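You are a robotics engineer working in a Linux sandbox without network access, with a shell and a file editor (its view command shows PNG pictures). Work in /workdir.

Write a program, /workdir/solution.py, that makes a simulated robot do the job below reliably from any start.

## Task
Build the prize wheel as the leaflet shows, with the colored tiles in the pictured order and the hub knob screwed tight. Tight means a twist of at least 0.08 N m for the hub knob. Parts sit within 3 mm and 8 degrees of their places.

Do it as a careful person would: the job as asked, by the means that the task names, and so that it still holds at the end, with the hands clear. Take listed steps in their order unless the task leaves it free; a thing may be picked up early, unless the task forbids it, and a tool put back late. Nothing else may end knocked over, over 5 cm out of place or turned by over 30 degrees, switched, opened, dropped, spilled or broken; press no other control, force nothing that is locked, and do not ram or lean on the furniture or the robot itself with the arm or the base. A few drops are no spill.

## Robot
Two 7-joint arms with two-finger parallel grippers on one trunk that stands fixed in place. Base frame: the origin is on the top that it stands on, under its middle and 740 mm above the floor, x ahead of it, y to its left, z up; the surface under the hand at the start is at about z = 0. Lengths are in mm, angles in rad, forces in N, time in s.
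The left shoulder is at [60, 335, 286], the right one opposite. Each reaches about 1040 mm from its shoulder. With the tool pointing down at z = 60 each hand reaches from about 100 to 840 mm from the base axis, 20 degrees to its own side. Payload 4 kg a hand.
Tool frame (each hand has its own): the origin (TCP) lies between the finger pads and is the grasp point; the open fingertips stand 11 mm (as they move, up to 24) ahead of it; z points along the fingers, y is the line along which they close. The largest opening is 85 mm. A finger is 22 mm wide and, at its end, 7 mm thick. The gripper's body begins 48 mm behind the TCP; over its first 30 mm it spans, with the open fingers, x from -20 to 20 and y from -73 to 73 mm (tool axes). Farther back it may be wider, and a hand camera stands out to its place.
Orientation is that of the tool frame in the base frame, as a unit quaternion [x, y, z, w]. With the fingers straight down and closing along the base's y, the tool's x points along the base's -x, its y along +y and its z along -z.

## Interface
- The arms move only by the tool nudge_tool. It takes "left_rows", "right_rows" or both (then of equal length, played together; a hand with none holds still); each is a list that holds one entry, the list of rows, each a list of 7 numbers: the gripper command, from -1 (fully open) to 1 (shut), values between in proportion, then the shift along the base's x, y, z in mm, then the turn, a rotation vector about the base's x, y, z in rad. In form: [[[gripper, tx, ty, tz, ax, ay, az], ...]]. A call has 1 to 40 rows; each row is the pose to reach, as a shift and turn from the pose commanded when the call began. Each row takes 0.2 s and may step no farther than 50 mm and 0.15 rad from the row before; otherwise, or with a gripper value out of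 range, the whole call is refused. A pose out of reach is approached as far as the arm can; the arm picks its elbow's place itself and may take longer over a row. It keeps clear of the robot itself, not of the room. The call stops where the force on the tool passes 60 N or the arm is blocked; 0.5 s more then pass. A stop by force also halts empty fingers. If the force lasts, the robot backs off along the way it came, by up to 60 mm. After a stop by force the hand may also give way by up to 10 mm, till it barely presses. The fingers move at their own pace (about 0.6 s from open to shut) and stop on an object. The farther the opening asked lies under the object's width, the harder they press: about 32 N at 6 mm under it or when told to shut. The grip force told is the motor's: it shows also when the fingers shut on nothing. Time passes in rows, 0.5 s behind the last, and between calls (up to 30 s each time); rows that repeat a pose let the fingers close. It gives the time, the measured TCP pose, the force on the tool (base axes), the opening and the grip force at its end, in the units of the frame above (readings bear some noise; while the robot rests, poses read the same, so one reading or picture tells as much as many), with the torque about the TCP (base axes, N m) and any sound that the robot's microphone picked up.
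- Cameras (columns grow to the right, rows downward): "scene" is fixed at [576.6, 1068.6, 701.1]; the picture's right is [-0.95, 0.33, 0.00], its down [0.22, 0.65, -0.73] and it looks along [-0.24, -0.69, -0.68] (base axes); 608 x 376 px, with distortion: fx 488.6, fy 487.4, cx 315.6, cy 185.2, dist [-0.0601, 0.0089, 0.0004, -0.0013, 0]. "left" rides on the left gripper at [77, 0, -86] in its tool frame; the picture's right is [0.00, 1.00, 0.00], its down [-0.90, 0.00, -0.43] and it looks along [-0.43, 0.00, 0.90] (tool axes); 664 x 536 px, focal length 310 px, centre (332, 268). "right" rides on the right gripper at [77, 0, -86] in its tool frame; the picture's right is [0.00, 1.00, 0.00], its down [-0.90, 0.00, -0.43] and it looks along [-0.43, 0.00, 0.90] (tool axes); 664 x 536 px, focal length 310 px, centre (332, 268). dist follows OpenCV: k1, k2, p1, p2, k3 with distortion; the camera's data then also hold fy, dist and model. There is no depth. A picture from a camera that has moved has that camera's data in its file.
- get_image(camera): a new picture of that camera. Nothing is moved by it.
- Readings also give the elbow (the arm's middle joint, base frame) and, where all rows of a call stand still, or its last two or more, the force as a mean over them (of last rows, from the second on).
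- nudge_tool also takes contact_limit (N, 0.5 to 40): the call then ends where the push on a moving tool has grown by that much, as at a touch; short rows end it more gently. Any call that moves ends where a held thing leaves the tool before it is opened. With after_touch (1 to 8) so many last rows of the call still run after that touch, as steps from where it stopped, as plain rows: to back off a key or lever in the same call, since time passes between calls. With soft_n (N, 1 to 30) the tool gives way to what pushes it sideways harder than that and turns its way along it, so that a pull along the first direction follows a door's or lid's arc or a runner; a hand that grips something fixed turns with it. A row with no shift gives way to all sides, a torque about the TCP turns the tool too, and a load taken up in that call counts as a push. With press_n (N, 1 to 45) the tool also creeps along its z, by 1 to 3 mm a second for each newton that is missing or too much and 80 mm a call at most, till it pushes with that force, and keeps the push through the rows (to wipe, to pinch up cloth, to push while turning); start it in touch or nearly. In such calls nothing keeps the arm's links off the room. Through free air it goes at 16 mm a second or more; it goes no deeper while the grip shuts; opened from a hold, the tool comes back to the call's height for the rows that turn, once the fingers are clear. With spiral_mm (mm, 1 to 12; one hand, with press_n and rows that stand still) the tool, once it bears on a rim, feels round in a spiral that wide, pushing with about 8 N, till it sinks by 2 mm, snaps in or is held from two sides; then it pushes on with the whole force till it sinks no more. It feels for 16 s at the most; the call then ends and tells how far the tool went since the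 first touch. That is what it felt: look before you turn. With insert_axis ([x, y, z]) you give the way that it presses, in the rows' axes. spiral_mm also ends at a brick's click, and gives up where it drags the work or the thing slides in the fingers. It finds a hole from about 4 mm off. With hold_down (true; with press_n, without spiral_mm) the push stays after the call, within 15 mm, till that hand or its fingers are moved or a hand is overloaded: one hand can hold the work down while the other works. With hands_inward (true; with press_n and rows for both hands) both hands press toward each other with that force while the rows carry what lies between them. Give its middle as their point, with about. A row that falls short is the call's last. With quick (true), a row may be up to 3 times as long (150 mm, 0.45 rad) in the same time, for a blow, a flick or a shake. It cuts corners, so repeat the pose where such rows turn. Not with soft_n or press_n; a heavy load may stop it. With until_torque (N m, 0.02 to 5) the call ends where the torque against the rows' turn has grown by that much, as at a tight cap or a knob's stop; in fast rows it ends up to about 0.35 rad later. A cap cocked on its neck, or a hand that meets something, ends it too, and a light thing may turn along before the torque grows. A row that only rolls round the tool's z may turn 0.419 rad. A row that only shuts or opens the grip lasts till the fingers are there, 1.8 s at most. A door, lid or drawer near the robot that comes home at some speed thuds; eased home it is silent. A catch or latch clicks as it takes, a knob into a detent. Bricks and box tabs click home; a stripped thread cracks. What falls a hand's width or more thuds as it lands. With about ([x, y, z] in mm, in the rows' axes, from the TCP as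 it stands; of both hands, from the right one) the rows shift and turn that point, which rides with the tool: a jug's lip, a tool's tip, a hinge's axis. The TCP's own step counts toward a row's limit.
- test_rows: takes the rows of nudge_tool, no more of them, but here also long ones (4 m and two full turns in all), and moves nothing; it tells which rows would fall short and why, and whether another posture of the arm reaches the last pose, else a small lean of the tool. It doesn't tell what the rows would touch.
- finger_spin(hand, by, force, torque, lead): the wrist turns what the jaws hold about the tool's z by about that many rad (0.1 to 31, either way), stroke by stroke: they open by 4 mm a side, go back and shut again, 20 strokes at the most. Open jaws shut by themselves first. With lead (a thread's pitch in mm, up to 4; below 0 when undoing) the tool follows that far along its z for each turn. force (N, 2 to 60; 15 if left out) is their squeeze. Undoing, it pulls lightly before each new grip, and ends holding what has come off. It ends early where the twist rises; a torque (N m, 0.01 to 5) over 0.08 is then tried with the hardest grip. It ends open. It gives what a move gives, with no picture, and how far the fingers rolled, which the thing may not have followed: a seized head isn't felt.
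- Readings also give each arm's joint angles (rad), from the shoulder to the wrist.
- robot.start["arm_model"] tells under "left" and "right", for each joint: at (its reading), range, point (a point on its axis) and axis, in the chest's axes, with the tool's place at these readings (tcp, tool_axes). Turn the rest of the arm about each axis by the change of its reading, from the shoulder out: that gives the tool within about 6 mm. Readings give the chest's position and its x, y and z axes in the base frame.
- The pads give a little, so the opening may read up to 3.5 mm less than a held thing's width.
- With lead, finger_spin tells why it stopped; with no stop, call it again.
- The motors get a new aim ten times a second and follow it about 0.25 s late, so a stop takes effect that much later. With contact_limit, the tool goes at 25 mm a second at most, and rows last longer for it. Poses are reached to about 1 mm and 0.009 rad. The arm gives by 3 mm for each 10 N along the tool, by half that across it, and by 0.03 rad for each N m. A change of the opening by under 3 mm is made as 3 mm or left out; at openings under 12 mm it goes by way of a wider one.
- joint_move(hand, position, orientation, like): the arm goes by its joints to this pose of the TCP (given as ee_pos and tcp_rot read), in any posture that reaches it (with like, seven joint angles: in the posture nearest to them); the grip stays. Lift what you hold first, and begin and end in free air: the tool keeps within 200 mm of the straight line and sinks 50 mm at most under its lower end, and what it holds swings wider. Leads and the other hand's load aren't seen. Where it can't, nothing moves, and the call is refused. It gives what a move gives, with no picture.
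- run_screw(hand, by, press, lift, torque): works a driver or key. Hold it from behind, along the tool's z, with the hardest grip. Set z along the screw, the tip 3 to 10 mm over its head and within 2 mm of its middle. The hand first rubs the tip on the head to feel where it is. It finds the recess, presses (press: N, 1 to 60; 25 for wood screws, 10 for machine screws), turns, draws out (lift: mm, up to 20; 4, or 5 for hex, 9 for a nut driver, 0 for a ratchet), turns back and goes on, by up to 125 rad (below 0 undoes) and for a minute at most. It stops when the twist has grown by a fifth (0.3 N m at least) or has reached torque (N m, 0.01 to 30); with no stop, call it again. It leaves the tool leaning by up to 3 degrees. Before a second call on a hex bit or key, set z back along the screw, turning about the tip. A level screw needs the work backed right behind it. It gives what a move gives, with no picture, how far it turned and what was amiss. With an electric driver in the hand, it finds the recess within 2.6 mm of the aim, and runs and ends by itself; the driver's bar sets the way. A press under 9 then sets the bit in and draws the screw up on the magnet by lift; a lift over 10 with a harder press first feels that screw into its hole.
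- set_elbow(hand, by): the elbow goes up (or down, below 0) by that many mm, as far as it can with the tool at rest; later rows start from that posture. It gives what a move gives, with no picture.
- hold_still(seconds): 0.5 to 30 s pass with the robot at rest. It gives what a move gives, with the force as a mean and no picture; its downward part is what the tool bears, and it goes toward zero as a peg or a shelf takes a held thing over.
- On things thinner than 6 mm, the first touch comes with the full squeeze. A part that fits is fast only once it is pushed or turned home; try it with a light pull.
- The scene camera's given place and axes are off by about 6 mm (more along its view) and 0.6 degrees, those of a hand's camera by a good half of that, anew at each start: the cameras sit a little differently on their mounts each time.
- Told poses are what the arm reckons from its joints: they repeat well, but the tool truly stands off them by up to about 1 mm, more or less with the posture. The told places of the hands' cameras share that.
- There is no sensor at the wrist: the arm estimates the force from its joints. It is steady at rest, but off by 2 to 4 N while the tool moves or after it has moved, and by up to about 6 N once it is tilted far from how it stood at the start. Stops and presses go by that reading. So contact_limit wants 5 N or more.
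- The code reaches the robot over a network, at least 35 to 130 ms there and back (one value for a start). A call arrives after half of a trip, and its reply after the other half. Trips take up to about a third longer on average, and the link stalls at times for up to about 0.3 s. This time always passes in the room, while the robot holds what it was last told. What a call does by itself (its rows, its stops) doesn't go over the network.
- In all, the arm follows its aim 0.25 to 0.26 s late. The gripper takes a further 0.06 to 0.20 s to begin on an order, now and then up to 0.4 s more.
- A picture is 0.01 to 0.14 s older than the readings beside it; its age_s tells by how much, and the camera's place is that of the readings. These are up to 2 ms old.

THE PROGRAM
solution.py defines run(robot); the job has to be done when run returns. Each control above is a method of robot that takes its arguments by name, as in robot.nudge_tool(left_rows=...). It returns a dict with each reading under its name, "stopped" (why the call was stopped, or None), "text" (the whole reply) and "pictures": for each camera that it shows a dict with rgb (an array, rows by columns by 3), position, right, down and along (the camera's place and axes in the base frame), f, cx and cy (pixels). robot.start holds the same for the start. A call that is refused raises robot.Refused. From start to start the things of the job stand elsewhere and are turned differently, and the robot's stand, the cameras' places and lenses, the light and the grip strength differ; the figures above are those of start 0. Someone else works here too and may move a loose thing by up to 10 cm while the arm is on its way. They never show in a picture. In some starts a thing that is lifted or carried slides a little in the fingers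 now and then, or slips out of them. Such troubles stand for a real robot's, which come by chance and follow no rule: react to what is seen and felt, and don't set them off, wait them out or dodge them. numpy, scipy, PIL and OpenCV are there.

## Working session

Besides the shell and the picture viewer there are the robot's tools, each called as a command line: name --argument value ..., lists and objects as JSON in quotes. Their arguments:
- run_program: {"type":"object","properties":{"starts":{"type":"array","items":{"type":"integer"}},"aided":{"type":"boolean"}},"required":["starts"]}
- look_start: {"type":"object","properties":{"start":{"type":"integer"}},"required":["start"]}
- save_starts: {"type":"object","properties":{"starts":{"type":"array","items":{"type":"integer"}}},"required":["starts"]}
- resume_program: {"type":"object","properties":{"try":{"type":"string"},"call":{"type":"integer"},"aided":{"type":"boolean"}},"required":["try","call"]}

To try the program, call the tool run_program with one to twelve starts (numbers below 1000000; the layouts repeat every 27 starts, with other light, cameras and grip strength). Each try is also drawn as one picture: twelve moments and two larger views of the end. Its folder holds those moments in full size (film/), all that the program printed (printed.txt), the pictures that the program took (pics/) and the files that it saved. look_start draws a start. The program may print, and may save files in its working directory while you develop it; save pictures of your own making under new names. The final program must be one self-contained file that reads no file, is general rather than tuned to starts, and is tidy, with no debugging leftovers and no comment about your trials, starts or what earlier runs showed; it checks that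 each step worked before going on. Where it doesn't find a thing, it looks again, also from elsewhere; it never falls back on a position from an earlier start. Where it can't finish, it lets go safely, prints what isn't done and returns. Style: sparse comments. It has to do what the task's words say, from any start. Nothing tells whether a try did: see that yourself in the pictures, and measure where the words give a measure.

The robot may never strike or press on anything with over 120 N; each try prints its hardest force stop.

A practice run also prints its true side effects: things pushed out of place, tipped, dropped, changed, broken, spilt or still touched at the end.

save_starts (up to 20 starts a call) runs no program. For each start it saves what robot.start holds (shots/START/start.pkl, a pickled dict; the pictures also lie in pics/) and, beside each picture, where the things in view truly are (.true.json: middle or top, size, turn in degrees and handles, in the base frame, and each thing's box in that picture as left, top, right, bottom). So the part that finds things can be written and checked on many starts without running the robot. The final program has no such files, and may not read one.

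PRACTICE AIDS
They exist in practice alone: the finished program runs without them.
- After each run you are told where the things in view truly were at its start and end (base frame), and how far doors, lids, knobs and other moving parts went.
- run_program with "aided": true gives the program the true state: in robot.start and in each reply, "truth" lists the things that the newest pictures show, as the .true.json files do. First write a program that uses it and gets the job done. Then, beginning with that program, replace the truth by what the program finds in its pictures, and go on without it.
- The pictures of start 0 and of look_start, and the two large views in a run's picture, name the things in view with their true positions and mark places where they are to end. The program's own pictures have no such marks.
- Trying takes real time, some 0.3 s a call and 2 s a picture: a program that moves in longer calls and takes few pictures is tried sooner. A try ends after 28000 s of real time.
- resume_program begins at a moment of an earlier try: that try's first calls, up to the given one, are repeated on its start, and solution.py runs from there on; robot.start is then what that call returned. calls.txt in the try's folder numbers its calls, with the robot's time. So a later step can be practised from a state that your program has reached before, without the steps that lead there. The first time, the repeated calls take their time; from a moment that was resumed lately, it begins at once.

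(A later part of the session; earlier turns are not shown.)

```bash
cd /workdir; sed -n 1,400p dev/g_job.py
```

```text
# ---------------------------------------------------------------- the parts

@dataclass(eq=False)
class Part:
    name: str
    shape: Shape
    colours: list  # sets of colours to look for
    rests: list  # orientations in which it may lie
    level: float = 0.0  # height of its origin when it stands on the table
    turns: int = 1  # how many turns about its axis look alike; 0 for a round part
    flips: bool = False  # whether it is the same either way up
    grips: list = ()
    base: "Part" = None
    seat: Pose = None  # in the frame of the base
    entry: float = 0.0  # how far above the seat it may first meet the base
    drop: float = 0.0  # how far above the seat the fingers may let go
    push: float = 7.0  # with which it is pressed into the seat
    slender: bool = False  # too much so to stand on the table
    pose: Pose = None
    sure: bool = False  # measured from nearby, and not missed since
    done: bool = False

    def alike(self, pose):
        return [pose * flat(0, 0, 0, a) for a in np.arange(self.turns or 12) * 2 * PI / (self.turns or 12)]


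@dataclass(eq=False)
class Grip:
    cost: float
    tool: Pose  # in the frame of the part
    width: float
    pinch: tuple

    @property
    def opening(self):
        return min(self.width + 11, 85)


def spun(count, period=2 * PI, tip=np.zeros(3)):
    return [rotm(EZ * period * k / count) @ rotm(tip) for k in range(count)]


def tumbled(most):
    """Orientations of a round part, its axis up to that many degrees off the vertical."""
    return [R for tilt in np.radians(np.arange(0, most + 1, 22.5))
            for R in spun(max(1, round(16 * np.sin(tilt))), tip=EY * tilt)]


def grips(width, pinch, depths, spins, most_lean, cost=0.0):
    """The pinch point lies at a depth behind the fingertips; a leaning pad may also take it near its corner."""
    found = []
    for spin, lean, depth in product(spins, range(-most_lean, most_lean + 1, 5), depths):
        tool = hand_down(pinch, np.radians(spin), np.radians(lean))
        for aside in (0, -5.5, 5.5) if abs(lean) >= 10 else (0,):
            found.append(Grip(cost + abs(lean) / 6 + (depths[0] - depth) / 2 + abs(aside) / 3,
                              tool * Pose((aside, 0, depth - tip_reach(width))), width, pinch))
    return found


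TURNS = np.radians(sorted(range(-180, 180, 30), key=abs))
KNOB_TORQUE, KNOB_PITCH = 0.12, 1.0
WOOD, TEAL = ("wood", "brown", "orange", "yellow"), ("teal", "dark teal")


def kit():
    around = range(0, 360, 30)
    foot = Part("foot", FOOT, [("black",)], spun(24), done=True)
    bearing = Part("bearing", BEARING, [("white", "black")], tumbled(90), 3.5, 0, True,
                   grips(22, (0, 0, 0), [2.6, 1.4], around, 90), foot, flat(0, 0, FOOT_TOP + 3.5),
                   entry=AXLE_TOP - FOOT_TOP, drop=SHOULDER - FOOT_TOP + 3)
    wheel = Part("wheel", WHEEL, [WOOD + TILE_ORDER + TEAL + ("white",)], spun(6, PI / 3), 0, 6, False,
                 grips(34, (0, 0, 22), [9], around, 0), foot, flat(0, 0, FOOT_TOP + 7), entry=AXLE_TOP - FOOT_TOP - 7)
    tile_grips = grips(49, (0, 0, 3), [3.3], [90, 270], 45) + grips(80.4, (14, 0, 2), [4, 2], [0, 180], 50, 4)
    tiles = [Part(f"{colour} tile", TILE, [(colour,)], spun(24), 6.5, 1, True, tile_grips, wheel,
                  flat(*polar(TILE_CIRCLE, a, POCKET_FLOOR + 6.5), a), entry=5.5)
             for colour, a in zip(TILE_ORDER, np.radians(range(30, 360, 60)))]
    peg_grips = grips(9.6, (0, 0, 14), [7, 3], around, 90)
    pegs = [Part("peg", PEG, [("yellow",), WOOD], tumbled(180), 19, 0, False, peg_grips, wheel,
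                 flat(*at, POCKET_FLOOR + 19), entry=12, drop=4, push=10, slender=True)
            for at in polygon(SOCKET_CIRCLE, 6)]
    washer = Part("washer", WASHER, [("white",)], tumbled(90), 2, 0, True, grips(26, (0, 0, 0), [3.5, 1.2], around, 90),
                  wheel, flat(0, 0, HUB_TOP + 2), entry=16, drop=8)
    knob = Part("knob", KNOB, [TEAL], tumbled(180), 13, 0, False, grips(29.6, (0, 0, 6), [7, 3], around, 180),
                wheel, flat(0, 0, HUB_TOP + 17), entry=12, drop=10)
    post = Part("post", POST, [("brown",), WOOD], spun(6, PI / 2) + spun(12, PI, EY * PI / 2), 40, 4, True,
                grips(14, (0, 0, 17), [9, 4], range(0, 360, 90), 90), foot, flat(POST_HOLE, 0, FOOT_TOP + 28),
                entry=12, drop=6, push=12, slender=True)
    pointer = Part("pointer", POINTER, [("red",), ("red", "pink")], spun(24), 6, 1, True,
                   grips(24, (0, 0, 0), [4, 2], [0, 180], 45), post, flat(0, 0, 34), entry=12, drop=6, push=12)
    return foot, bearing, wheel, tiles, pegs, washer, knob, post, pointer


# ---------------------------------------------------------------- the bench

class Bench:
    """Keeps track of where the things are."""

    def __init__(self, robot):
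        self.robot = robot
        self.arm, self.idle = Arm(robot, "left"), Arm(robot, "right")
        (self.foot, self.bearing, self.wheel, self.tiles, self.pegs,
         self.washer, self.knob, self.post, self.pointer) = kit()
        self.rack = Part("rack", LONG_RACK, [WOOD + TEAL + ("white", "black")], spun(24))
        self.stand = Part("stand", SHORT_RACK, [WOOD + ("red",)], spun(12, PI), turns=2)
        self.steps = [self.bearing, self.wheel, *self.tiles, *self.pegs, self.washer, self.knob, self.post, self.pointer]
        self.things = [self.foot, self.rack, self.stand, *self.steps]
        self.scene_camera = Camera(Pose())
        self.overviews, self.ground = [], []
        self.tight, self.why = False, "a part is not in its place"

    @property
    def arms(self):
        return self.arm, self.idle

    def scene(self, reply=None):
        picture = (reply or self.robot.get_image(camera="scene"))["pictures"]["scene"]
        return View(picture, self.scene_camera, told_camera(picture))

    def others(self, part, near, reach=150):
        return [(t.shape, t.pose) for t in self.things if t is not part and t is not self.arm.load
                and t.pose and norm(t.pose.p - near) < reach + t.shape.radius]

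    def occluders(self, part, views):
        found = self.others(part, part.pose.p)
        return found + [(self.arm.load.shape, v.tool * self.arm.held) for v in views[-1:] if self.arm.load]

    def put(self, part, pose):
        """Notes a new pose, for the part and for what sits on it."""
        for t in self.steps:
            if t.done and t.base is part:
                self.put(t, t.pose.shifted(pose.p - part.pose.p) if t is self.wheel else pose * part.pose.inv() * t.pose)
        part.pose = pose

    def accept(self, part, pose, views):
        """Notes a measured pose: of those that look alike, the one that fits what was known."""
        if part.flips and pose.axis[2] < 0:
            pose = pose * Pose(R=rotm(EX * PI))
        if pose.tilt < 0.035 and not (part is self.wheel and part.done):
            pose = pose.levelled()
        known = part.pose or pose
        if not part.turns:
            pose = Pose(pose.p, swing(known.axis, pose.axis) @ known.R)
        pose = min(part.alike(pose), key=lambda p: angle(p, known) - self.tiles_seen(part, p, views))
        if part is self.wheel and part.done and norm(pose.p - known.p) > 4:
            self.put(self.foot, self.foot.pose.shifted((pose.p - known.p) * [1, 1, 0]))
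            self.foot.sure = False
        self.put(part, pose)
        part.sure = True

    def tiles_seen(self, part, pose, views):
        """How many of the part's tiles show their colour where they would be."""
        spots = [(0, y, 6.5) for y in (-22, 22)] + [(x, y, 6.5) for x in (-16, 16) for y in (-9, 9)]
        count = 0
        for tile in self.tiles:
            if tile.done and tile.base is part:
                count += views[-1].shows((pose * tile.seat)(spots), tile.colours[0]) > 0.4
        return 4 * count

    def inside(self, point):
        """How far a point lies within the area over which the kit was laid out."""
        if len(self.ground) < 3:
            return -1000.0
        return cv2.pointPolygonTest(cv2.convexHull(np.float32(self.ground)), tuple(map(float, point[:2])), True)

    def spotted(self, views, part):
        found = [pose for view in views for pose in sightings([view], part)
                 if pose.on_table or self.inside(pose.p) > -60]
        return sorted(found, key=merit, reverse=True)

    def scan(self, near):
        """Wide views from above the places known to be free, the nearest first."""
        yield self.scene()
        spots = self.ground or [arm.aim.p[:2] for arm in self.arms]
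        for turn in (0, 2.2, -2.2):
            visited = []
            for spot in sorted(spots, key=lambda s: norm(s - near[:2])):
                arm = self.arm if self.ground else min(self.arms, key=lambda a: norm(a.aim.p[:2] - spot))
                away = spot - arm.kin.shoulder[:2]
                tool = hand_down([*(spot + unit(away) * max(280 - norm(away), 0)), OVERHEAD + 25], heading(away) + PI + turn)
                if all(norm(spot - other) > 170 for other in visited) and arm.reaches(tool, OVERHEAD):
                    visited.append(spot)
                    arm.travel(tool, OVERHEAD)
                    yield arm.look()

    def sight(self, part):
        """Finds roughly where a thing stands."""
        views, scan = self.overviews, self.scan(self.foot.pose.p if self.foot.pose else np.zeros(3))
        while True:
            found = [pose for pose in self.spotted(views, part) if pose.overlap > 0.7 and pose.support > 0.33]
            if found:
                part.pose = found[0]
                self.ground.append(part.pose.p[:2])
                return
            views = [next(scan, None)]
            if not views[0]:
                raise Trouble(f"the {part.name} is not to be seen")
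            self.overviews += views

    def stereo(self, point, turn=0.0, height=135):
        """Two views of the point from side by side."""
        arm = self.arm
        facing = heading(-arm.aim.R[:, 0]) + turn
        for lean, off_axis, turn in product((0, -0.35, -0.6), (0.4, 0.22, 0.03), TURNS):
            tool = hand_down((0, 0, height), facing + turn, lean)
            eye, ray = tool(TOLD_MOUNT.p), tool.R @ (-np.sin(off_axis), 0, np.cos(off_axis))
            tool = arm.above(tool.shifted((point - eye - ray * (point[2] - eye[2]) / ray[2]) * [1, 1, 0]))
            pair = sorted((tool.shifted(side * 65 * tool.R[:, 1]) for side in (-1, 1)), key=lambda p: norm(p.p - arm.aim.p))
            if all(arm.kin.solve(p) is not None and self.inside(p.p) > -130 for p in pair) and all(map(arm.reaches, pair)):
                arm.opening = arm.opening if arm.load else 85
                return [arm.travel(p) or arm.look() for p in pair]
        return []

    def recognise(self, part, views):
        """Looks for a part in a pair of close views and notes its pose."""
        if not views:
            return False
        if part.shape.extent > 60:
            others = self.others(part, views[0].tool.p, 300)
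            found = [fit(views, part.shape, pose, [5, 5, 2, 0.05, 0.05, 0.2], COARSE, others)
                     for pose in self.spotted(views, part)[:3] if pose.overlap > 0.55]
            found.sort(key=lambda p: -p.support)
        else:
            found = sightings(views, part)
        taken = [t.pose.p for t in self.steps if t is not part and t.shape is part.shape and t.sure]
        for pose in found:
            if pose.support > 0.4 and all(norm(pose.p - p) > 8 for p in taken):
                self.accept(part, pose, views)
                return True
        return False

    def confirm(self, part, views):
        """Measures a part that should be about where it was; tells whether it is."""
        others, last = self.occluders(part, views), part.pose
        tip = 0.02 if last.tilt > 0.05 else 0.005
        sigma = [5, 5, 0.8, tip, tip, 0.15 * bool(part.turns)]
        pose = best(fit(views, part.shape, last, sigma, spans, others, last.R) for spans in (FINE, COARSE))
        if part is self.wheel and pose.support < 0.8:
            pose = best(fit(views, WHEEL, pose * flat(0, 0, 0, a), sigma, COARSE[2:], others, pose.R) for a in SIXTH)
        newest = fit(views[-1:], part.shape, pose, [0.3] * 3 + [0] * 3, (1.5,), others)
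        note("confirm", part, pose, newest.support)
        part.sure = min(pose.support, newest.support) > 0.4
        if part.sure:
            self.accept(part, pose, views)
        return part.sure

    def locate(self, part):
        """Makes sure of a part: first where it was, then further afield."""
        near = part.pose.p
        for turn in (0, PI / 2):
            views = [] if part.sure else self.stereo(part.pose(part.shape.middle), turn)
            if part.sure or part.done and views and self.confirm(part, views) or self.recognise(part, views):
                return
        tried = []
        for view in self.scan(near):
            for pose in self.spotted([view], part)[:3]:
                if all(norm(pose.p - p) > 50 for p in tried):
                    tried.append(pose.p)
                    if self.recognise(part, self.stereo(pose.p)):
                        return
        raise Trouble(f"the {part.name} is not to be seen")

    def park(self, arm):
        side = np.sign(arm.kin.shoulder[1])
        spot = np.array([*self.ground[1], 220]) if arm is self.arm else np.array([260, 250 * side, OVERHEAD + 30])
        arm.travel(hand_down(spot, heading(spot - arm.kin.shoulder) + PI), CRUISE if arm is self.arm else OVERHEAD)

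    def calibrate(self):
        """Fits the hand camera's mount on the wheel, seen from three sides."""
        arm, wheel, height = self.arm, self.wheel, OVERHEAD
        calibrate(arm.camera, [arm.view(self.robot.start["pictures"][arm.name])], spans=(14, 10, *COARSE))
        for _ in range(4):
            mount, views = arm.camera.mount, []
            inward = heading(arm.kin.shoulder - wheel.pose.p)
            for turn in sorted((-2, 0, 2), key=lambda t: t * np.sign(arm.joints[6])):
                arm.travel(hand_down([*wheel.pose.p[:2], 135], inward + turn), height)
                views.append(arm.look())
                height = CRUISE
            if self.recognise(wheel, views[-1:]):
                wheel.pose, support = calibrate(arm.camera, views, WHEEL, wheel.pose, COARSE + (1.5,))
                note("calibrated", wheel, support, arm.camera.mount.p)
                if support > 0.72:
                    return
                arm.camera.mount = mount
            else:
                wheel.sure = False
                self.locate(wheel)
        raise Trouble("the hand's camera can't be measured")

    def survey(self):
        start = self.robot.start
        self.overviews = [self.scene(start), *(arm.view(start["pictures"][arm.name]) for arm in self.arms)]
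        self.sight(self.foot)
        self.arm, self.idle = sorted(self.arms, key=lambda a: norm(a.kin.shoulder - self.foot.pose.p))
        self.park(self.idle)
        self.sight(self.wheel)
        self.calibrate()
        self.overviews.append(self.scene())
        for part in (self.rack, self.stand, *self.tiles):
            self.sight(part)
        self.locate(self.rack)
        self.ground += [p[:2] for p in self.rack.pose([(x, 20, 0) for x in (-120, 120)])]
        for peg, slot in zip(self.pegs, PEG_SLOTS):
            peg.pose, peg.sure = self.rack.pose * flat(*slot, 8 + peg.level), True
        for part, stud in zip((self.bearing, self.washer, self.knob), STUDS):
            part.pose = self.rack.pose * flat(*stud, 15 + part.level)
        for part in (self.post, self.pointer):
            part.pose = self.stand.pose.raised(16)
        for group in ((self.washer, self.bearing, self.knob), (self.stand, self.post, self.pointer), self.tiles):
            for part in group:
                if not part.sure:
                    views = self.stereo(part.pose.p)
                    for other in group:
                        if not other.sure and norm(other.pose.p - part.pose.p) < 120:
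                            self.recognise(other, views)
        self.foot.done = False
        self.locate(self.foot)
        self.foot.done = True


# ---------------------------------------------------------------- the job

class Job(Bench):
    def awkwardness(self, part, tool, width, opening):
        """What it costs to have the hand there, and the angle of its last joint; None where it can't be."""
        arm, lean = self.arm, PI - tool.tilt
        if lean > 1.15 or lean > 0.55 and self.inside(tool.p - 300 * tool.axis) < -60:
            return None
        q = arm.kin.solve(tool)
        if q is None or arm.kin.solve(arm.above(tool)) is None:
            return None
        others = self.others(part, tool.p, 150 + 200 * lean) + [(ARM_BASE, Pose(a.kin.shoulder)) for a in self.arms]
        shut, wide = hand_shape(round(width)), hand_shape(round(opening))
        room = min(clearance(wide, tool.raised(2), others, 4), 2 + clearance(shut, tool, others, 2))
        if room < 0.3 or clearance(shut, tool, others, 2) < 0.15:
            return None
        return 1.5 * (4 - room) + 3 * lean ** 2 + 5 * max(abs(q[6]) - 2.6, 0), q[6]

    def plan(self, part, goals, most_lean=PI):
        """The best grip that can both take the part and bring it to one of the goals."""
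        queue = [(grip.cost, i, "own", 0) for i, grip in enumerate(part.grips) if PI - grip.tool.tilt < most_lean + 0.01]
        heapify(queue)
        known, asked = {}, 0
        while queue and asked < 12:
            cost, i, stage, wrist = heappop(queue)
            grip = part.grips[i]
            if stage == "own":
                here = self.awkwardness(part, part.pose * grip.tool, grip.width, grip.opening)
                if here:
                    heappush(queue, (cost + here[0] + 0.2 * abs(here[1] - self.arm.joints[6]), i, "taken", here[1]))
            elif stage == "taken":
                costs = []
                for tool in (goal * grip.tool for goal in goals):
                    key = tuple(np.round(np.r_[tool.p, 50 * tool.R.ravel()] + 0.137))
                    if key not in known:
                        known[key] = self.awkwardness(part, tool, grip.width, min(grip.width + 5, 85))
                    costs += [known[key][0] + 0.2 * abs(known[key][1] - wrist)] if known[key] else []
                if costs:
                    heappush(queue, (cost + min(costs), i, "brought", 0))
            elif self.arm.reaches(part.pose * grip.tool):
                note("plan", part, cost, grip.tool, grip.width)
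                return grip
            else:
                asked += 1
        return None

    def best_goal(self, goals, drop):
        arm, ranked = self.arm, []
        for goal in goals:
            there = self.awkwardness(arm.load, (goal * arm.held.inv()).raised(drop + 1.5), arm.width, min(arm.width + 5, 85))
            if there:
                ranked.append((there[0] + 0.4 * abs(there[1] - arm.joints[6]), goal))
        for _, goal in sorted(ranked, key=lambda r: r[0])[:6]:
            if arm.reaches(goal * arm.held.inv()):
                return goal
        return None

    def seats(self, part):
        if part in (self.wheel, self.pointer):
            return [Pose((part.base.pose * part.seat).p, rotm(EZ * self.heading_of(part)))]
        return part.alike(part.base.pose * part.seat)

    def heading_of(self, part):
        base = part.base
        return min((p.yaw for p in base.alike(base.pose)), key=lambda yaw: abs(wrap(yaw - self.foot.pose.yaw)))

    def seat(self, part):
        return min(self.seats(part), key=lambda s: angle(s, part.pose))

    def free_spots(self, part):
        """Bare places on the table that the arm reaches with ease, the best first."""
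        low, high = np.min(self.ground, 0), np.max(self.ground, 0)
        spots = []
        for x, y in product(np.arange(low[0], high[0] + 1, 20), np.arange(low[1], high[1] + 1, 20)):
            spots.append(np.array([x, y, 0.0]))
        ranked = []
        for p in [np.r_[self.ground[1], 0], *spots]:
            if self.inside(p) > -1 and 280 < norm((p - self.arm.kin.shoulder)[:2]) < 640:
                room = min([s.distance(at.inv()([p + EZ * (at.p[2] + 3)])) for s, at in self.others(part, p)] + [150])
                if room > part.shape.extent + 8:
```

```bash
cd /workdir; sed -n 400,720p dev/g_job.py; cat dev/dbg.py mk.sh off.py ev.py sub.py
```

```text
                if room > part.shape.extent + 8:
                    ranked.append((norm(p - part.pose.p) - 8 * min(room, part.shape.extent + 70), p))
        return [p for _, p in sorted(ranked, key=lambda r: r[0])]

    def resting(self, part, spot, tilt):
        """The poses in which a part lies at a spot with its axis tilted that much."""
        poses = [Pose(spot, R) for R in spun(12, tip=EY * tilt)]
        if tilt:
            poses = [pose for p in poses for pose in part.alike(p)]
        return [self.grounded(part, pose) for pose in poses]

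    def grounded(self, part, pose):
        return pose.raised(-pose(part.shape.cloud)[:, 2].min())

    # ------------------------------------------------------------ handling

    def reach_for(self, part, grip):
        """Closes the fingers on a part, looking twice on the way."""
        arm, views = self.arm, []
        arm.opening = grip.opening
        for approach in (arm.above, lambda tool: tool.raised(32)):
            (arm.move if views else arm.travel)(approach(part.pose * grip.tool))
            views.append(arm.look())
            was = part.pose
            if not self.confirm(part, views) or angle(was, part.pose) > 0.3:
                raise Trouble(f"the {part.name} is not where it was")
        tool = part.pose * grip.tool
        arm.follow([tool.raised(22), tool], 5, contact_limit=7)
        if arm.pose.p[2] > tool.p[2] + 2.5:
            part.sure = False
            raise Trouble(f"something is in the way of the {part.name}")
        arm.width = grip.width
        arm.grip(0)
        if not arm.holds():
            part.sure = False
            arm.grip(grip.opening)
            raise Trouble(f"the fingers missed the {part.name}")
        view = arm.look()
        axes = frame(view.tool.R[:, 1])
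        pose = view.tool * grip.tool.inv()
        pose = pose.shifted(axes @ ((part.pose.p - pose.p) @ axes * [1, 0, 1]))
        pose = fit([view], part.shape, pose, [0.15, 0.2, 0.1, 0.003, 0.003, 0.003], FINE, self.others(part, pose.p), axes)
        arm.load, arm.hold = part, grip
        arm.held = view.tool.inv() * pose
        note("taken", part, pose, (arm.held * grip.tool).p)

    def pick(self, part, grip):
        self.reach_for(part, grip)
        self.arm.move(self.arm.aim.raised(30), 10)

    def feel_hold(self, view):
        """Measures whether the load has slid or turned between the pads; tells whether it could be seen."""
        arm, part = self.arm, self.arm.load
        measure = partial(fit, [view], part.shape, others=self.others(part, view.tool.p),
                          axes=frame(view.tool.R[:, 1]), pivot=arm.hold.pinch)
        sigma = [0.2, 0.2, 2, 0.005, 0.1, 0.03 * bool(part.turns)]
        same = measure(view.tool * arm.held, [0.2, 0.2, 0.4, 0.003, 0.003, 0.003], (2, 1.5))
        pose = best(measure(view.tool * arm.held, sigma, spans) for spans in (FINE, COARSE, WIDE))
        if pose.support < 0.75:
            turns = [EZ * a for a in SIXTH] if part is self.wheel else [view.tool.R[:, 1] * a for a in SIXTH[::2] * 1.5]
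            pose = best([pose, *(measure(same.turned(rotm(t), same(arm.hold.pinch)), sigma, COARSE[1:]) for t in turns)])
        held = view.tool.inv() * pose
        note("held", part, same.support, pose.support, held.p - arm.held.p, np.degrees(rotv(held.R @ arm.held.R.T)))
        if pose.support > max(same.support + 0.15 * (part.shape.extent < 25), 0.45):
            arm.held = held
        return max(same.support, pose.support) > 0.45

    def release(self):
        arm, part = self.arm, self.arm.load
        if part:
            part.pose, part.sure, arm.load = arm.pose * arm.held, False, None
            arm.grip(min(arm.width + 5, 85))
        arm.move(arm.above(arm.aim.raised(10), CRUISE + 5), 12)

    def set_down(self, choices):
        """Lays the load in the first of the choices of poses that the arm can reach."""
        arm = self.arm
        goal = next(filter(None, (self.best_goal(goals, 6) for goals in choices)), None)
        if not goal:
            raise Trouble(f"there is no way to set the {arm.load.name} down")
        arm.travel((goal * arm.held.inv()).raised(20))
        self.feel_hold(arm.look())
        tool = goal * arm.held.inv()
        arm.move(tool.raised(12), 10)
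        arm.move(tool.raised(-1), 2, contact_limit=5)
        self.release()

    def put_aside(self):
        """Frees the hand: the load goes on the table, if need be just as it is held."""
        arm, part = self.arm, self.arm.load
        spots = self.free_spots(part)[:30:10]
        as_held = [[self.grounded(part, Pose(spot, R @ arm.aim.R @ arm.held.R)) for R in spun(12)] for spot in spots]
        self.set_down([self.resting(part, spot, PI / 2 * part.slender) for spot in spots] + as_held)

    def shift(self, part):
        """Sets a part down at a free spot, nearer to upright or within easier reach."""
        tilts = [PI / 2] if part.slender else [0, PI / 2] if part.pose.tilt > 1.9 else [0]
        for tilt, spot in product(tilts, self.free_spots(part)[:30:10]):
            goals = self.resting(part, spot, tilt)
            grip = self.plan(part, [goal.raised(min(part.drop, 6)) for goal in goals])
            if grip:
                self.pick(part, grip)
                return self.set_down([goals])
        part.sure = False
        raise Trouble(f"the {part.name} can't be taken up")

    def insert(self, part):
        """Brings the load over its seat and down, as far as it goes with ease."""
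        arm = self.arm
        seat = self.best_goal(self.seats(part), part.drop)
        if not seat:
            raise Trouble(f"there is no way to bring the {part.name} to its place")
        arm.travel((seat * arm.held.inv()).raised(part.entry + 16))
        for aside in (0, 0, 1.3, -1.3, 2.6, -2.6):
            for height in (7, 3):
                view = arm.look()
                self.feel_hold(view)
                if part is not self.wheel and not self.confirm(part.base, [view]):
                    raise Trouble(f"the {part.base.name} is not where it was")
                seat = min(self.seats(part), key=lambda s: angle(s, seat))
                tool = (seat * arm.held.inv()).shifted(aside * frame(view.tool.R[:, 1])[:, 0])
                arm.move(tool.raised(part.entry + height), 12)
            arm.move(tool.raised(-1.5), 1.6, contact_limit=5)
            note("touch", part, arm.pose.p - tool.p, arm.read("ft_force"))
            if arm.pose.p[2] < tool.p[2] + max(part.entry - 5, part.drop):
                arm.press(part.push, 4)
                note("press", part, arm.pose.p - tool.p, arm.read("ft_force"))
            view = arm.look()
            seen, off = self.feel_hold(view), seat.inv() * view.tool * arm.held
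            note("in", part, seen, off)
            if seen and off.p[2] < part.drop + 2 and off.tilt < 0.12:
                return
            arm.move(arm.aim.raised(tool.p[2] + part.entry + 16 - arm.aim.p[2]), 8)
        part.base.sure = False
        raise Trouble(f"the {part.name} does not go in")

    def from_above(self, point, gap):
        """The upright hand with its fingertips at a point, turned as little as may be."""
        arm = self.arm
        for lean, turn in product(np.radians(range(0, -40, -5)), TURNS):
            tool = hand_down(point, heading(-arm.aim.R[:, 0]) + turn, lean) * Pose((0, 0, -tip_reach(gap)))
            if arm.kin.solve(tool) is not None and arm.kin.solve(arm.above(tool)) is not None and arm.reaches(tool):
                return tool
        raise Trouble("a place is out of reach")

    def tamp(self, part):
        """Presses a part home with the fingertips, astride the axle where it is on that."""
        arm, seat = self.arm, self.seat(part)
        arm.opening = 14.5 if part in (self.bearing, self.washer) else 0
        tool = self.from_above([*seat.p[:2], seat(part.shape.cloud)[:, 2].max()], arm.opening)
        arm.travel(arm.above(tool))
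        arm.move(tool.raised(part.pose.p[2] - seat.p[2] + 5), 12)
        arm.move(tool.raised(-2), 2, contact_limit=5)
        force, most = 12, 20 if part in self.tiles else 45
        for _ in range(14):
            before = arm.pose.p[2] - tool.p[2]
            arm.press(force, 8)
            note("tamp", part, force, arm.pose.p - tool.p, arm.read("ft_force"))
            if before - (arm.pose.p[2] - tool.p[2]) < 5:
                if before < 1.2 or force == most and before - (arm.pose.p[2] - tool.p[2]) < 0.5:
                    break
                force = min(force + 6, most)
        arm.move(arm.aim.raised(3), 3)
        arm.grip(30)
        self.release()

    def screw(self):
        """Turns the knob between the fingers until the twist rises."""
        arm = self.arm
        arm.load, self.knob.sure, self.tight = None, False, False
        for _ in range(4):
            text = arm.call("finger_spin", hand=arm.name, by=20.0, force=15, torque=KNOB_TORQUE, lead=KNOB_PITCH)
            if "rose to the torque" in text:
                self.tight = True
                break
        arm.opening = 50
        self.release()

    def inspect(self, part, views):
        """Looks for a part in or above its seat, and notes whether it is home."""
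        seat = self.seat(part)
        sigma = [0.7, 0.7, 2, 0.01, 0.01, 0.03 * bool(part.turns)]
        pose = best(fit(views, part.shape, seat.raised(height), sigma, COARSE[2:], self.others(part, seat.p))
                    for height in np.arange(0, part.entry + 1, 4))
        note("inspect", part, pose.support, pose.p - seat.p, np.degrees(angle(pose, seat)))
        part.pose, part.sure = pose, pose.support > 0.55
        part.done = part.sure and self.started(part) and pose.p[2] < seat.p[2] + 1.8

    def started(self, part):
        """Whether a part is in its seat or on the way into it."""
        seat = self.seat(part)
        off = seat.inv()(part.pose.p)
        return norm(off[:2]) < 2.3 and -3 < off[2] < part.drop + 3.5 and angle(part.pose, seat) < 0.1

    def check(self, part):
        arm = self.arm
        arm.grip(70)
        views = [arm.look()]
        aside = max((arm.aim.shifted(side * 50 * arm.aim.R[:, 1]) for side in (-1, 1)),
                    key=lambda tool: -abs(norm((tool.p - arm.kin.shoulder)[:2]) - 450))
        arm.move(arm.above(aside, CRUISE + 5))
        views.append(arm.look())
        if part is self.wheel:
            part.pose = self.seat(part)
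            self.confirm(part, views)
        else:
            self.confirm(part.base, views)
        self.inspect(part, views)

    # ------------------------------------------------------------ the steps

    def advance(self, part, attempt):
        """Takes a part one stage nearer to its place."""
        arm = self.arm
        self.locate(part.base)
        if not arm.load:
            self.locate(part)
            if self.started(part) and part not in (self.knob, self.wheel) and (part is self.bearing or attempt % 3):
                self.tamp(part)
                return self.check(part)
            if part in (self.wheel, self.post):
                part.pose = min(part.alike(part.pose), key=lambda p: angle(p, self.foot.pose))
            goals = [seat.raised(part.drop) for seat in self.seats(part)]
            grip = self.plan(part, goals, 0 if part is self.knob else 0.45 if part in self.tiles else PI)
            if not grip:
                return self.shift(part)
            if part is self.knob and self.started(part):
                self.reach_for(part, grip)
            else:
                self.pick(part, grip)
        if part is not self.knob or not self.started(part):
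            self.insert(part)
        if part is self.knob:
            self.screw()
        else:
            self.release()
        self.check(part)
        part.done = part.done and (part is not self.knob or self.tight)

    def recover(self, attempt):
        arm = self.arm
        if arm.load and not arm.holds():
            part, arm.load = arm.load, None
            part.pose, part.sure = Pose([*arm.pose.p[:2], part.level]), False
        arm.move(arm.above(arm.aim), 15)
        if arm.load and attempt % 2:
            self.put_aside()

    def fit_in(self, part):
        for attempt in range(10):
            if part.done:
                return
            try:
                self.advance(part, attempt)
            except Trouble as trouble:
                self.why = str(trouble)
                with suppress(Trouble):
                    self.recover(attempt)
        if not part.done:
            raise Trouble(self.why)

    def turn_wheel(self):
        """Leads the wheel by a peg until the tiles stand to the foot's arm as pictured."""
        arm, wheel = self.arm, self.wheel
        by = wrap(self.foot.pose.yaw - wheel.pose.yaw)
        peg = self.pegs[3]
        grip = self.plan(peg, [peg.pose.turned(rotm(EZ * by), wheel.pose.p)], 0)
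        if grip:
            self.reach_for(peg, grip)
            arm.follow([arm.aim.turned(rotm(EZ * by * s), wheel.pose.p) for s in np.linspace(0.1, 1, 10)], 3, contact_limit=10)
            self.release()
            self.put(wheel, wheel.pose.turned(rotm(EZ * by)))
        wheel.sure = False
        self.locate(wheel)

    def review(self):
        """A last look at all that shows; tells whether it is as it should be."""
        self.wheel.sure = False
        self.locate(self.wheel)
        for _ in range(3):
            if abs(wrap(self.foot.pose.yaw - self.wheel.pose.yaw)) > 0.05:
                self.turn_wheel()
        doubtful = [*self.tiles, *self.pegs, self.knob, self.post, self.pointer]
        for turn in (0, PI / 2, PI / 2):
            views = self.stereo(self.wheel.pose.p, turn) if doubtful else []
            if views and self.confirm(self.wheel, views):
                for part in doubtful:
                    self.inspect(part, views)
                doubtful = [part for part in doubtful if not part.done]
        return not doubtful

    def run(self):
        try:
            if not self.ground:
                self.survey()
            for _ in range(3):
                for part in self.steps:
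                    if not part.done:
                        checkpoint(self, part)
                    self.fit_in(part)
                if self.review():
                    break
        except (Trouble, self.robot.Refused) as trouble:
            print(f"Stopped: {trouble}.")
        with suppress(Trouble, self.robot.Refused):
            if self.arm.load:
                self.put_aside()
            self.park(self.arm)
        missing = [part.name for part in self.steps if not part.done]
        print(f"Not in place: {', '.join(missing)}." if missing else "The prize wheel is built.")


def run(robot):
    Job(robot).run()

# ---- development aids
import pickle as _pk
np.set_printoptions(precision=2, suppress=True, linewidth=170)
_N, _K, _T = [0], {}, {'time': 0, 'truth': {}}
def P(p):
    if p is None: return 'None'
    return f'{p.p} yaw {np.degrees(p.yaw):.1f} tilt {np.degrees(p.tilt):.1f}' + (f' sup {p.support:.2f}/{p.count}' if hasattr(p, 'support') else '') + (f' iou {p.overlap:.2f}' if hasattr(p, 'overlap') else '')
def note(*a):
    with open('log.txt', 'a') as f:
        print(f'[{_T["time"]:.0f} v{_N[0]}]', *(x.name if isinstance(x, (Part, Arm)) else P(x) if isinstance(x, Pose) else f'{x:.2f}' if isinstance(x, float) else x for x in a), file=f)
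_look = Arm.look
def _look2(self):
    v = _look(self)
    _N[0] += 1
    _K[self.name] = _K.get(self.name, 0) + 1
    c = self.camera
    _pk.dump(dict(png=cv2.imencode('.png', v.rgb[:, :, ::-1])[1], k=_K[self.name], f=v.f, tool=(v.tool.p, v.tool.R), gap=v.gap, mount=(c.mount.p, c.mount.R), name=self.name, table=(c.table, c.table_share),
                  held=self.load and (self.load.name, self.held.p, self.held.R), truth=self.reading.get('truth'),
                  things=[(t.name, t.pose.p, t.pose.R) for t in _T['job'].things if t.pose]), open(f'v{_N[0]:03d}.pkl', 'wb'))
    return v
Arm.look = _look2
_call = Arm.call
def _call2(self, control, **o):
    r = _call(self, control, **o)
    _T['time'] = self.reading['time']
    extra = [l for l in r.split('\n') if not l.startswith(('time', 'left_', 'right_', 'chest', 'left joints', 'right joints', 'stops so far'))]
    o = {k: v for k, v in o.items() if not k.endswith('rows') and k != 'insert_axis'}
    if extra and not (o.get('contact_limit') and len(extra) == 1 and 'as much as was asked' in extra[0]):
        note('   ', self, control, o, 'F', self.read('ft_force'), 'gap', self.gap, extra)
    q = self.joints

    return r
Arm.call = _call2
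_init = Job.__init__
def _init2(self, robot):
    _T['job'] = self
    _init(self, robot)
Job.__init__ = _init2
_rec = Bench.recognise
def _rec2(self, part, views):
    r = _rec(self, part, views)
    note('recognise', part, r, part.pose)
    return r
Job.recognise = _rec2
_tinit = Trouble.__init__
def _tinit2(self, *a):
    _tinit(self, *a); note('TROUBLE', *a)
Trouble.__init__ = _tinit2
class _Count:
    def __init__(self, robot): self.r, self.n, self.start = robot, 0, robot.start; self.Refused = robot.Refused
    def __getattr__(self, k):
        f = getattr(self.r, k)
        def g(**a):
            self.n += 1
            return f(**a)
        return g
_SKIP = object()
def _enc(job, x):
    if isinstance(x, Pose): return ('@P', x.p, x.R)
    if isinstance(x, Part): return ('@T', job.things.index(x))
    if isinstance(x, Arm): return ('@A', x.name)
    if isinstance(x, (list, set, tuple)):
        r = [_enc(job, y) for y in x]
        return _SKIP if any(y is _SKIP for y in r) else ('@L', type(x).__name__, r)
    if x is None or isinstance(x, (int, float, str, bool, np.ndarray, np.generic)): return x
    return _SKIP
def _dec(job, arms, x):
    if isinstance(x, tuple):
        if x[0] == '@P': return Pose(x[1], x[2])
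        if x[0] == '@T': return job.things[x[1]]
        if x[0] == '@A': return arms[x[1]]
        return {'list': list, 'set': set, 'tuple': tuple}[x[1]](_dec(job, arms, y) for y in x[2])
    return x
_STATIC = {'things', 'steps', 'grips', 'rests', 'colours', 'tiles', 'pegs', 'overviews', 'entry', 'push', 'drop', 'level', 'seat', 'base', 'name', 'slender'}
def _objs(job):
    arms = sorted(job.arms, key=lambda a: a.name)
    return [job, *job.things, *arms, *(a.camera for a in arms), job.scene_camera]
def checkpoint(job, part):
    state = [{k: e for k, v in vars(o).items() if k not in _STATIC and (e := _enc(job, v)) is not _SKIP} for o in _objs(job)]
    _pk.dump((job.robot.n, state), open(f'ck{job.robot.n}.pkl', 'wb'))
    note('CHECKPOINT', job.robot.n, part)
def run(robot):
    r = _Count(robot)
    job = Job(r)
    if robot.start['time'] > 1:
        r.n, state = _pk.load(open(open('/workdir/resume.txt').read().strip(), 'rb'))
        arms = {a.name: a for a in job.arms}
        for o, s in zip(_objs(job), state):
            for k, v in s.items(): setattr(o, k, _dec(job, arms, v))
    if 'tweak' in globals(): tweak(job)
    job.run()
_reaches = Arm.reaches
def _reaches2(self, goal, height=CRUISE):
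    r = _reaches(self, goal, height)
    if not r:
        try: t = self.robot.r.test_rows(**self.rows(self.route(goal, height)))['text']; self.robot.n += 1
        except Exception as e: t = repr(e)
        note('    unreachable', goal, self.joints, self.kin.solve(goal), t[:400])
    return r
Arm.reaches = _reaches2
#!/bin/bash
cd /workdir/dev; cat a_head.py b_shape.py c_parts.py d_view.py e_arm.py f_find.py g_job.py "$@" > ../solution.py; python3 -m py_compile ../solution.py
import sys,glob,pickle,types
sys.path.insert(0,'/workdir')
import os
for _f in ['a_head','b_shape','c_parts','d_view','e_arm','f_find','g_job']:
    if os.path.exists(f'/workdir/dev/{_f}.py'): exec(compile(open(f'/workdir/dev/{_f}.py').read(),_f,'exec'))
from grid import *
np.set_printoptions(precision=2, suppress=True, linewidth=170)
def P(p):
    if p is None: return 'None'
    return f'{p.p} yaw {np.degrees(p.yaw):.1f} tilt {np.degrees(p.tilt):.1f}' + (f' sup {p.support:.2f}/{p.count}' if hasattr(p, 'support') else '') + (f' iou {p.overlap:.2f}' if hasattr(p,'overlap') else '')
def RD(run): return sorted(glob.glob(f'/workdir/runs/{run}*'))[0]
def LV(run,n):
    d=pickle.load(open(f'{RD(run)}/v{n:03d}.pkl','rb'))
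    cam=Camera(Pose(*d['mount']))
    if d.get('table') is not None: cam.table,cam.table_share=d['table']
    rgb=cv2.imdecode(d['png'],1)[:,:,::-1].copy() if 'png' in d else cv2.imread(sorted(glob.glob(f'{RD(run)}/pics/*_{d["name"]}.png'))[d['k']])[:,:,::-1].copy()
    v=View(dict(rgb=rgb,f=d['f'],cx=332,cy=268),cam,Pose(*d['tool']),d['gap']); v.d=d; v.n=n
    return v
def SV(s):
    st=pickle.load(open(f'/workdir/shots/{s}/start.pkl','rb')); out=[]
    for c in ('scene','left','right'):
        p=st['pictures'][c]
        v=View(p,Camera(Pose()),told_camera(p)) if c=='scene' else View(p,Camera(TOLD_MOUNT),told_camera(p)*TOLD_MOUNT.inv(),st[c+'_finger_gap'])
        v.n=f'{s}{c}'; out.append(v)
    return out
PAL=np.array([(150,190,150),(110,160,205),(30,50,100),(20,20,20),(255,255,255),(200,130,255),(0,0,220),(0,120,255),(0,240,240),(0,150,0),(180,180,0),(230,60,0),(160,0,130)],np.uint8)
def lab(v,s=0.5):
    im=PAL[v.labels]; im[v.unhidden==0]//=3
    im=cv2.resize(im,None,fx=s,fy=s,interpolation=cv2.INTER_NEAREST); cv2.putText(im,str(getattr(v,'n','')),(3,14),0,0.5,(255,0,255),1); return im
def over(v,items=(),box=None,s=1.0,gain=1.25,others=()):
    box=box or (0,0,664,536); box=[int(max(b,0)) for b in box]
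    im=v.rgb[box[1]:box[3],box[0]:box[2],::-1]
    im=cv2.resize(im,None,fx=s,fy=s,interpolation=cv2.INTER_CUBIC if s>=1 else cv2.INTER_AREA); im=(255*(im/255.)**(1/gain)).astype(np.uint8)
    for sh,po in items:
        X=po(sh.edges(po.inv()(v.cam.p))[0]); X=X[v.sees(X,others)]
        for q in (v.project(X)-box[:2]+.5)*s-.5: cv2.circle(im,(int(q[0]*16),int(q[1]*16)),10,(255,0,255),-1,cv2.LINE_AA,4)
    cv2.putText(im,str(getattr(v,'n','')),(3,14),0,0.5,(255,255,0),1)
    return im
def around(v,p,r):
    u=v.project(np.array(p,float)); return (u[0]-r,u[1]-r,u[0]+r,u[1]+r)
from off import *
import re,tr,json
NAMES={'bearing':'ball bearing','washer':'nylon washer','knob':'knob','post':'pointer post','pointer':'pointer','tile':'prize tile'}
def cases(kinds=None):
    for d in sorted(glob.glob('/workdir/runs/020_start*')):
        s=int(d.split('start')[1]); T=tr.truth(s)
        for l in open(d+'/printed.txt'):
            m=re.match(r'\[\d+ v(\d+)\] recognise (.*?) (True|False) \[(.*?)\]',l)
            if m and m[2].split()[-1] in (kinds or NAMES):
                yield d.split('/')[-1],s,int(m[1]),m[2],np.array(m[4].split(),float),T
def parts():
    foot,bearing,wheel,tiles,pegs,washer,knob,post,pointer=kit()
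    return {p.name:p for p in [foot,bearing,wheel,*tiles,pegs[0],washer,knob,post,pointer]}
def true_of(T,name,near):
    k=NAMES[name.split()[-1]]
    c=[t for t in T if (t['name'].endswith(k))]
    c=min(c,key=lambda t:norm(t['centre']-near)) if c else None
    return c if c and norm(c['centre']-near)<150 else None
def sub(f,a,b):
    s=open(f).read(); assert a in s,(f,a); open(f,'w').write(s.replace(a,b))
```

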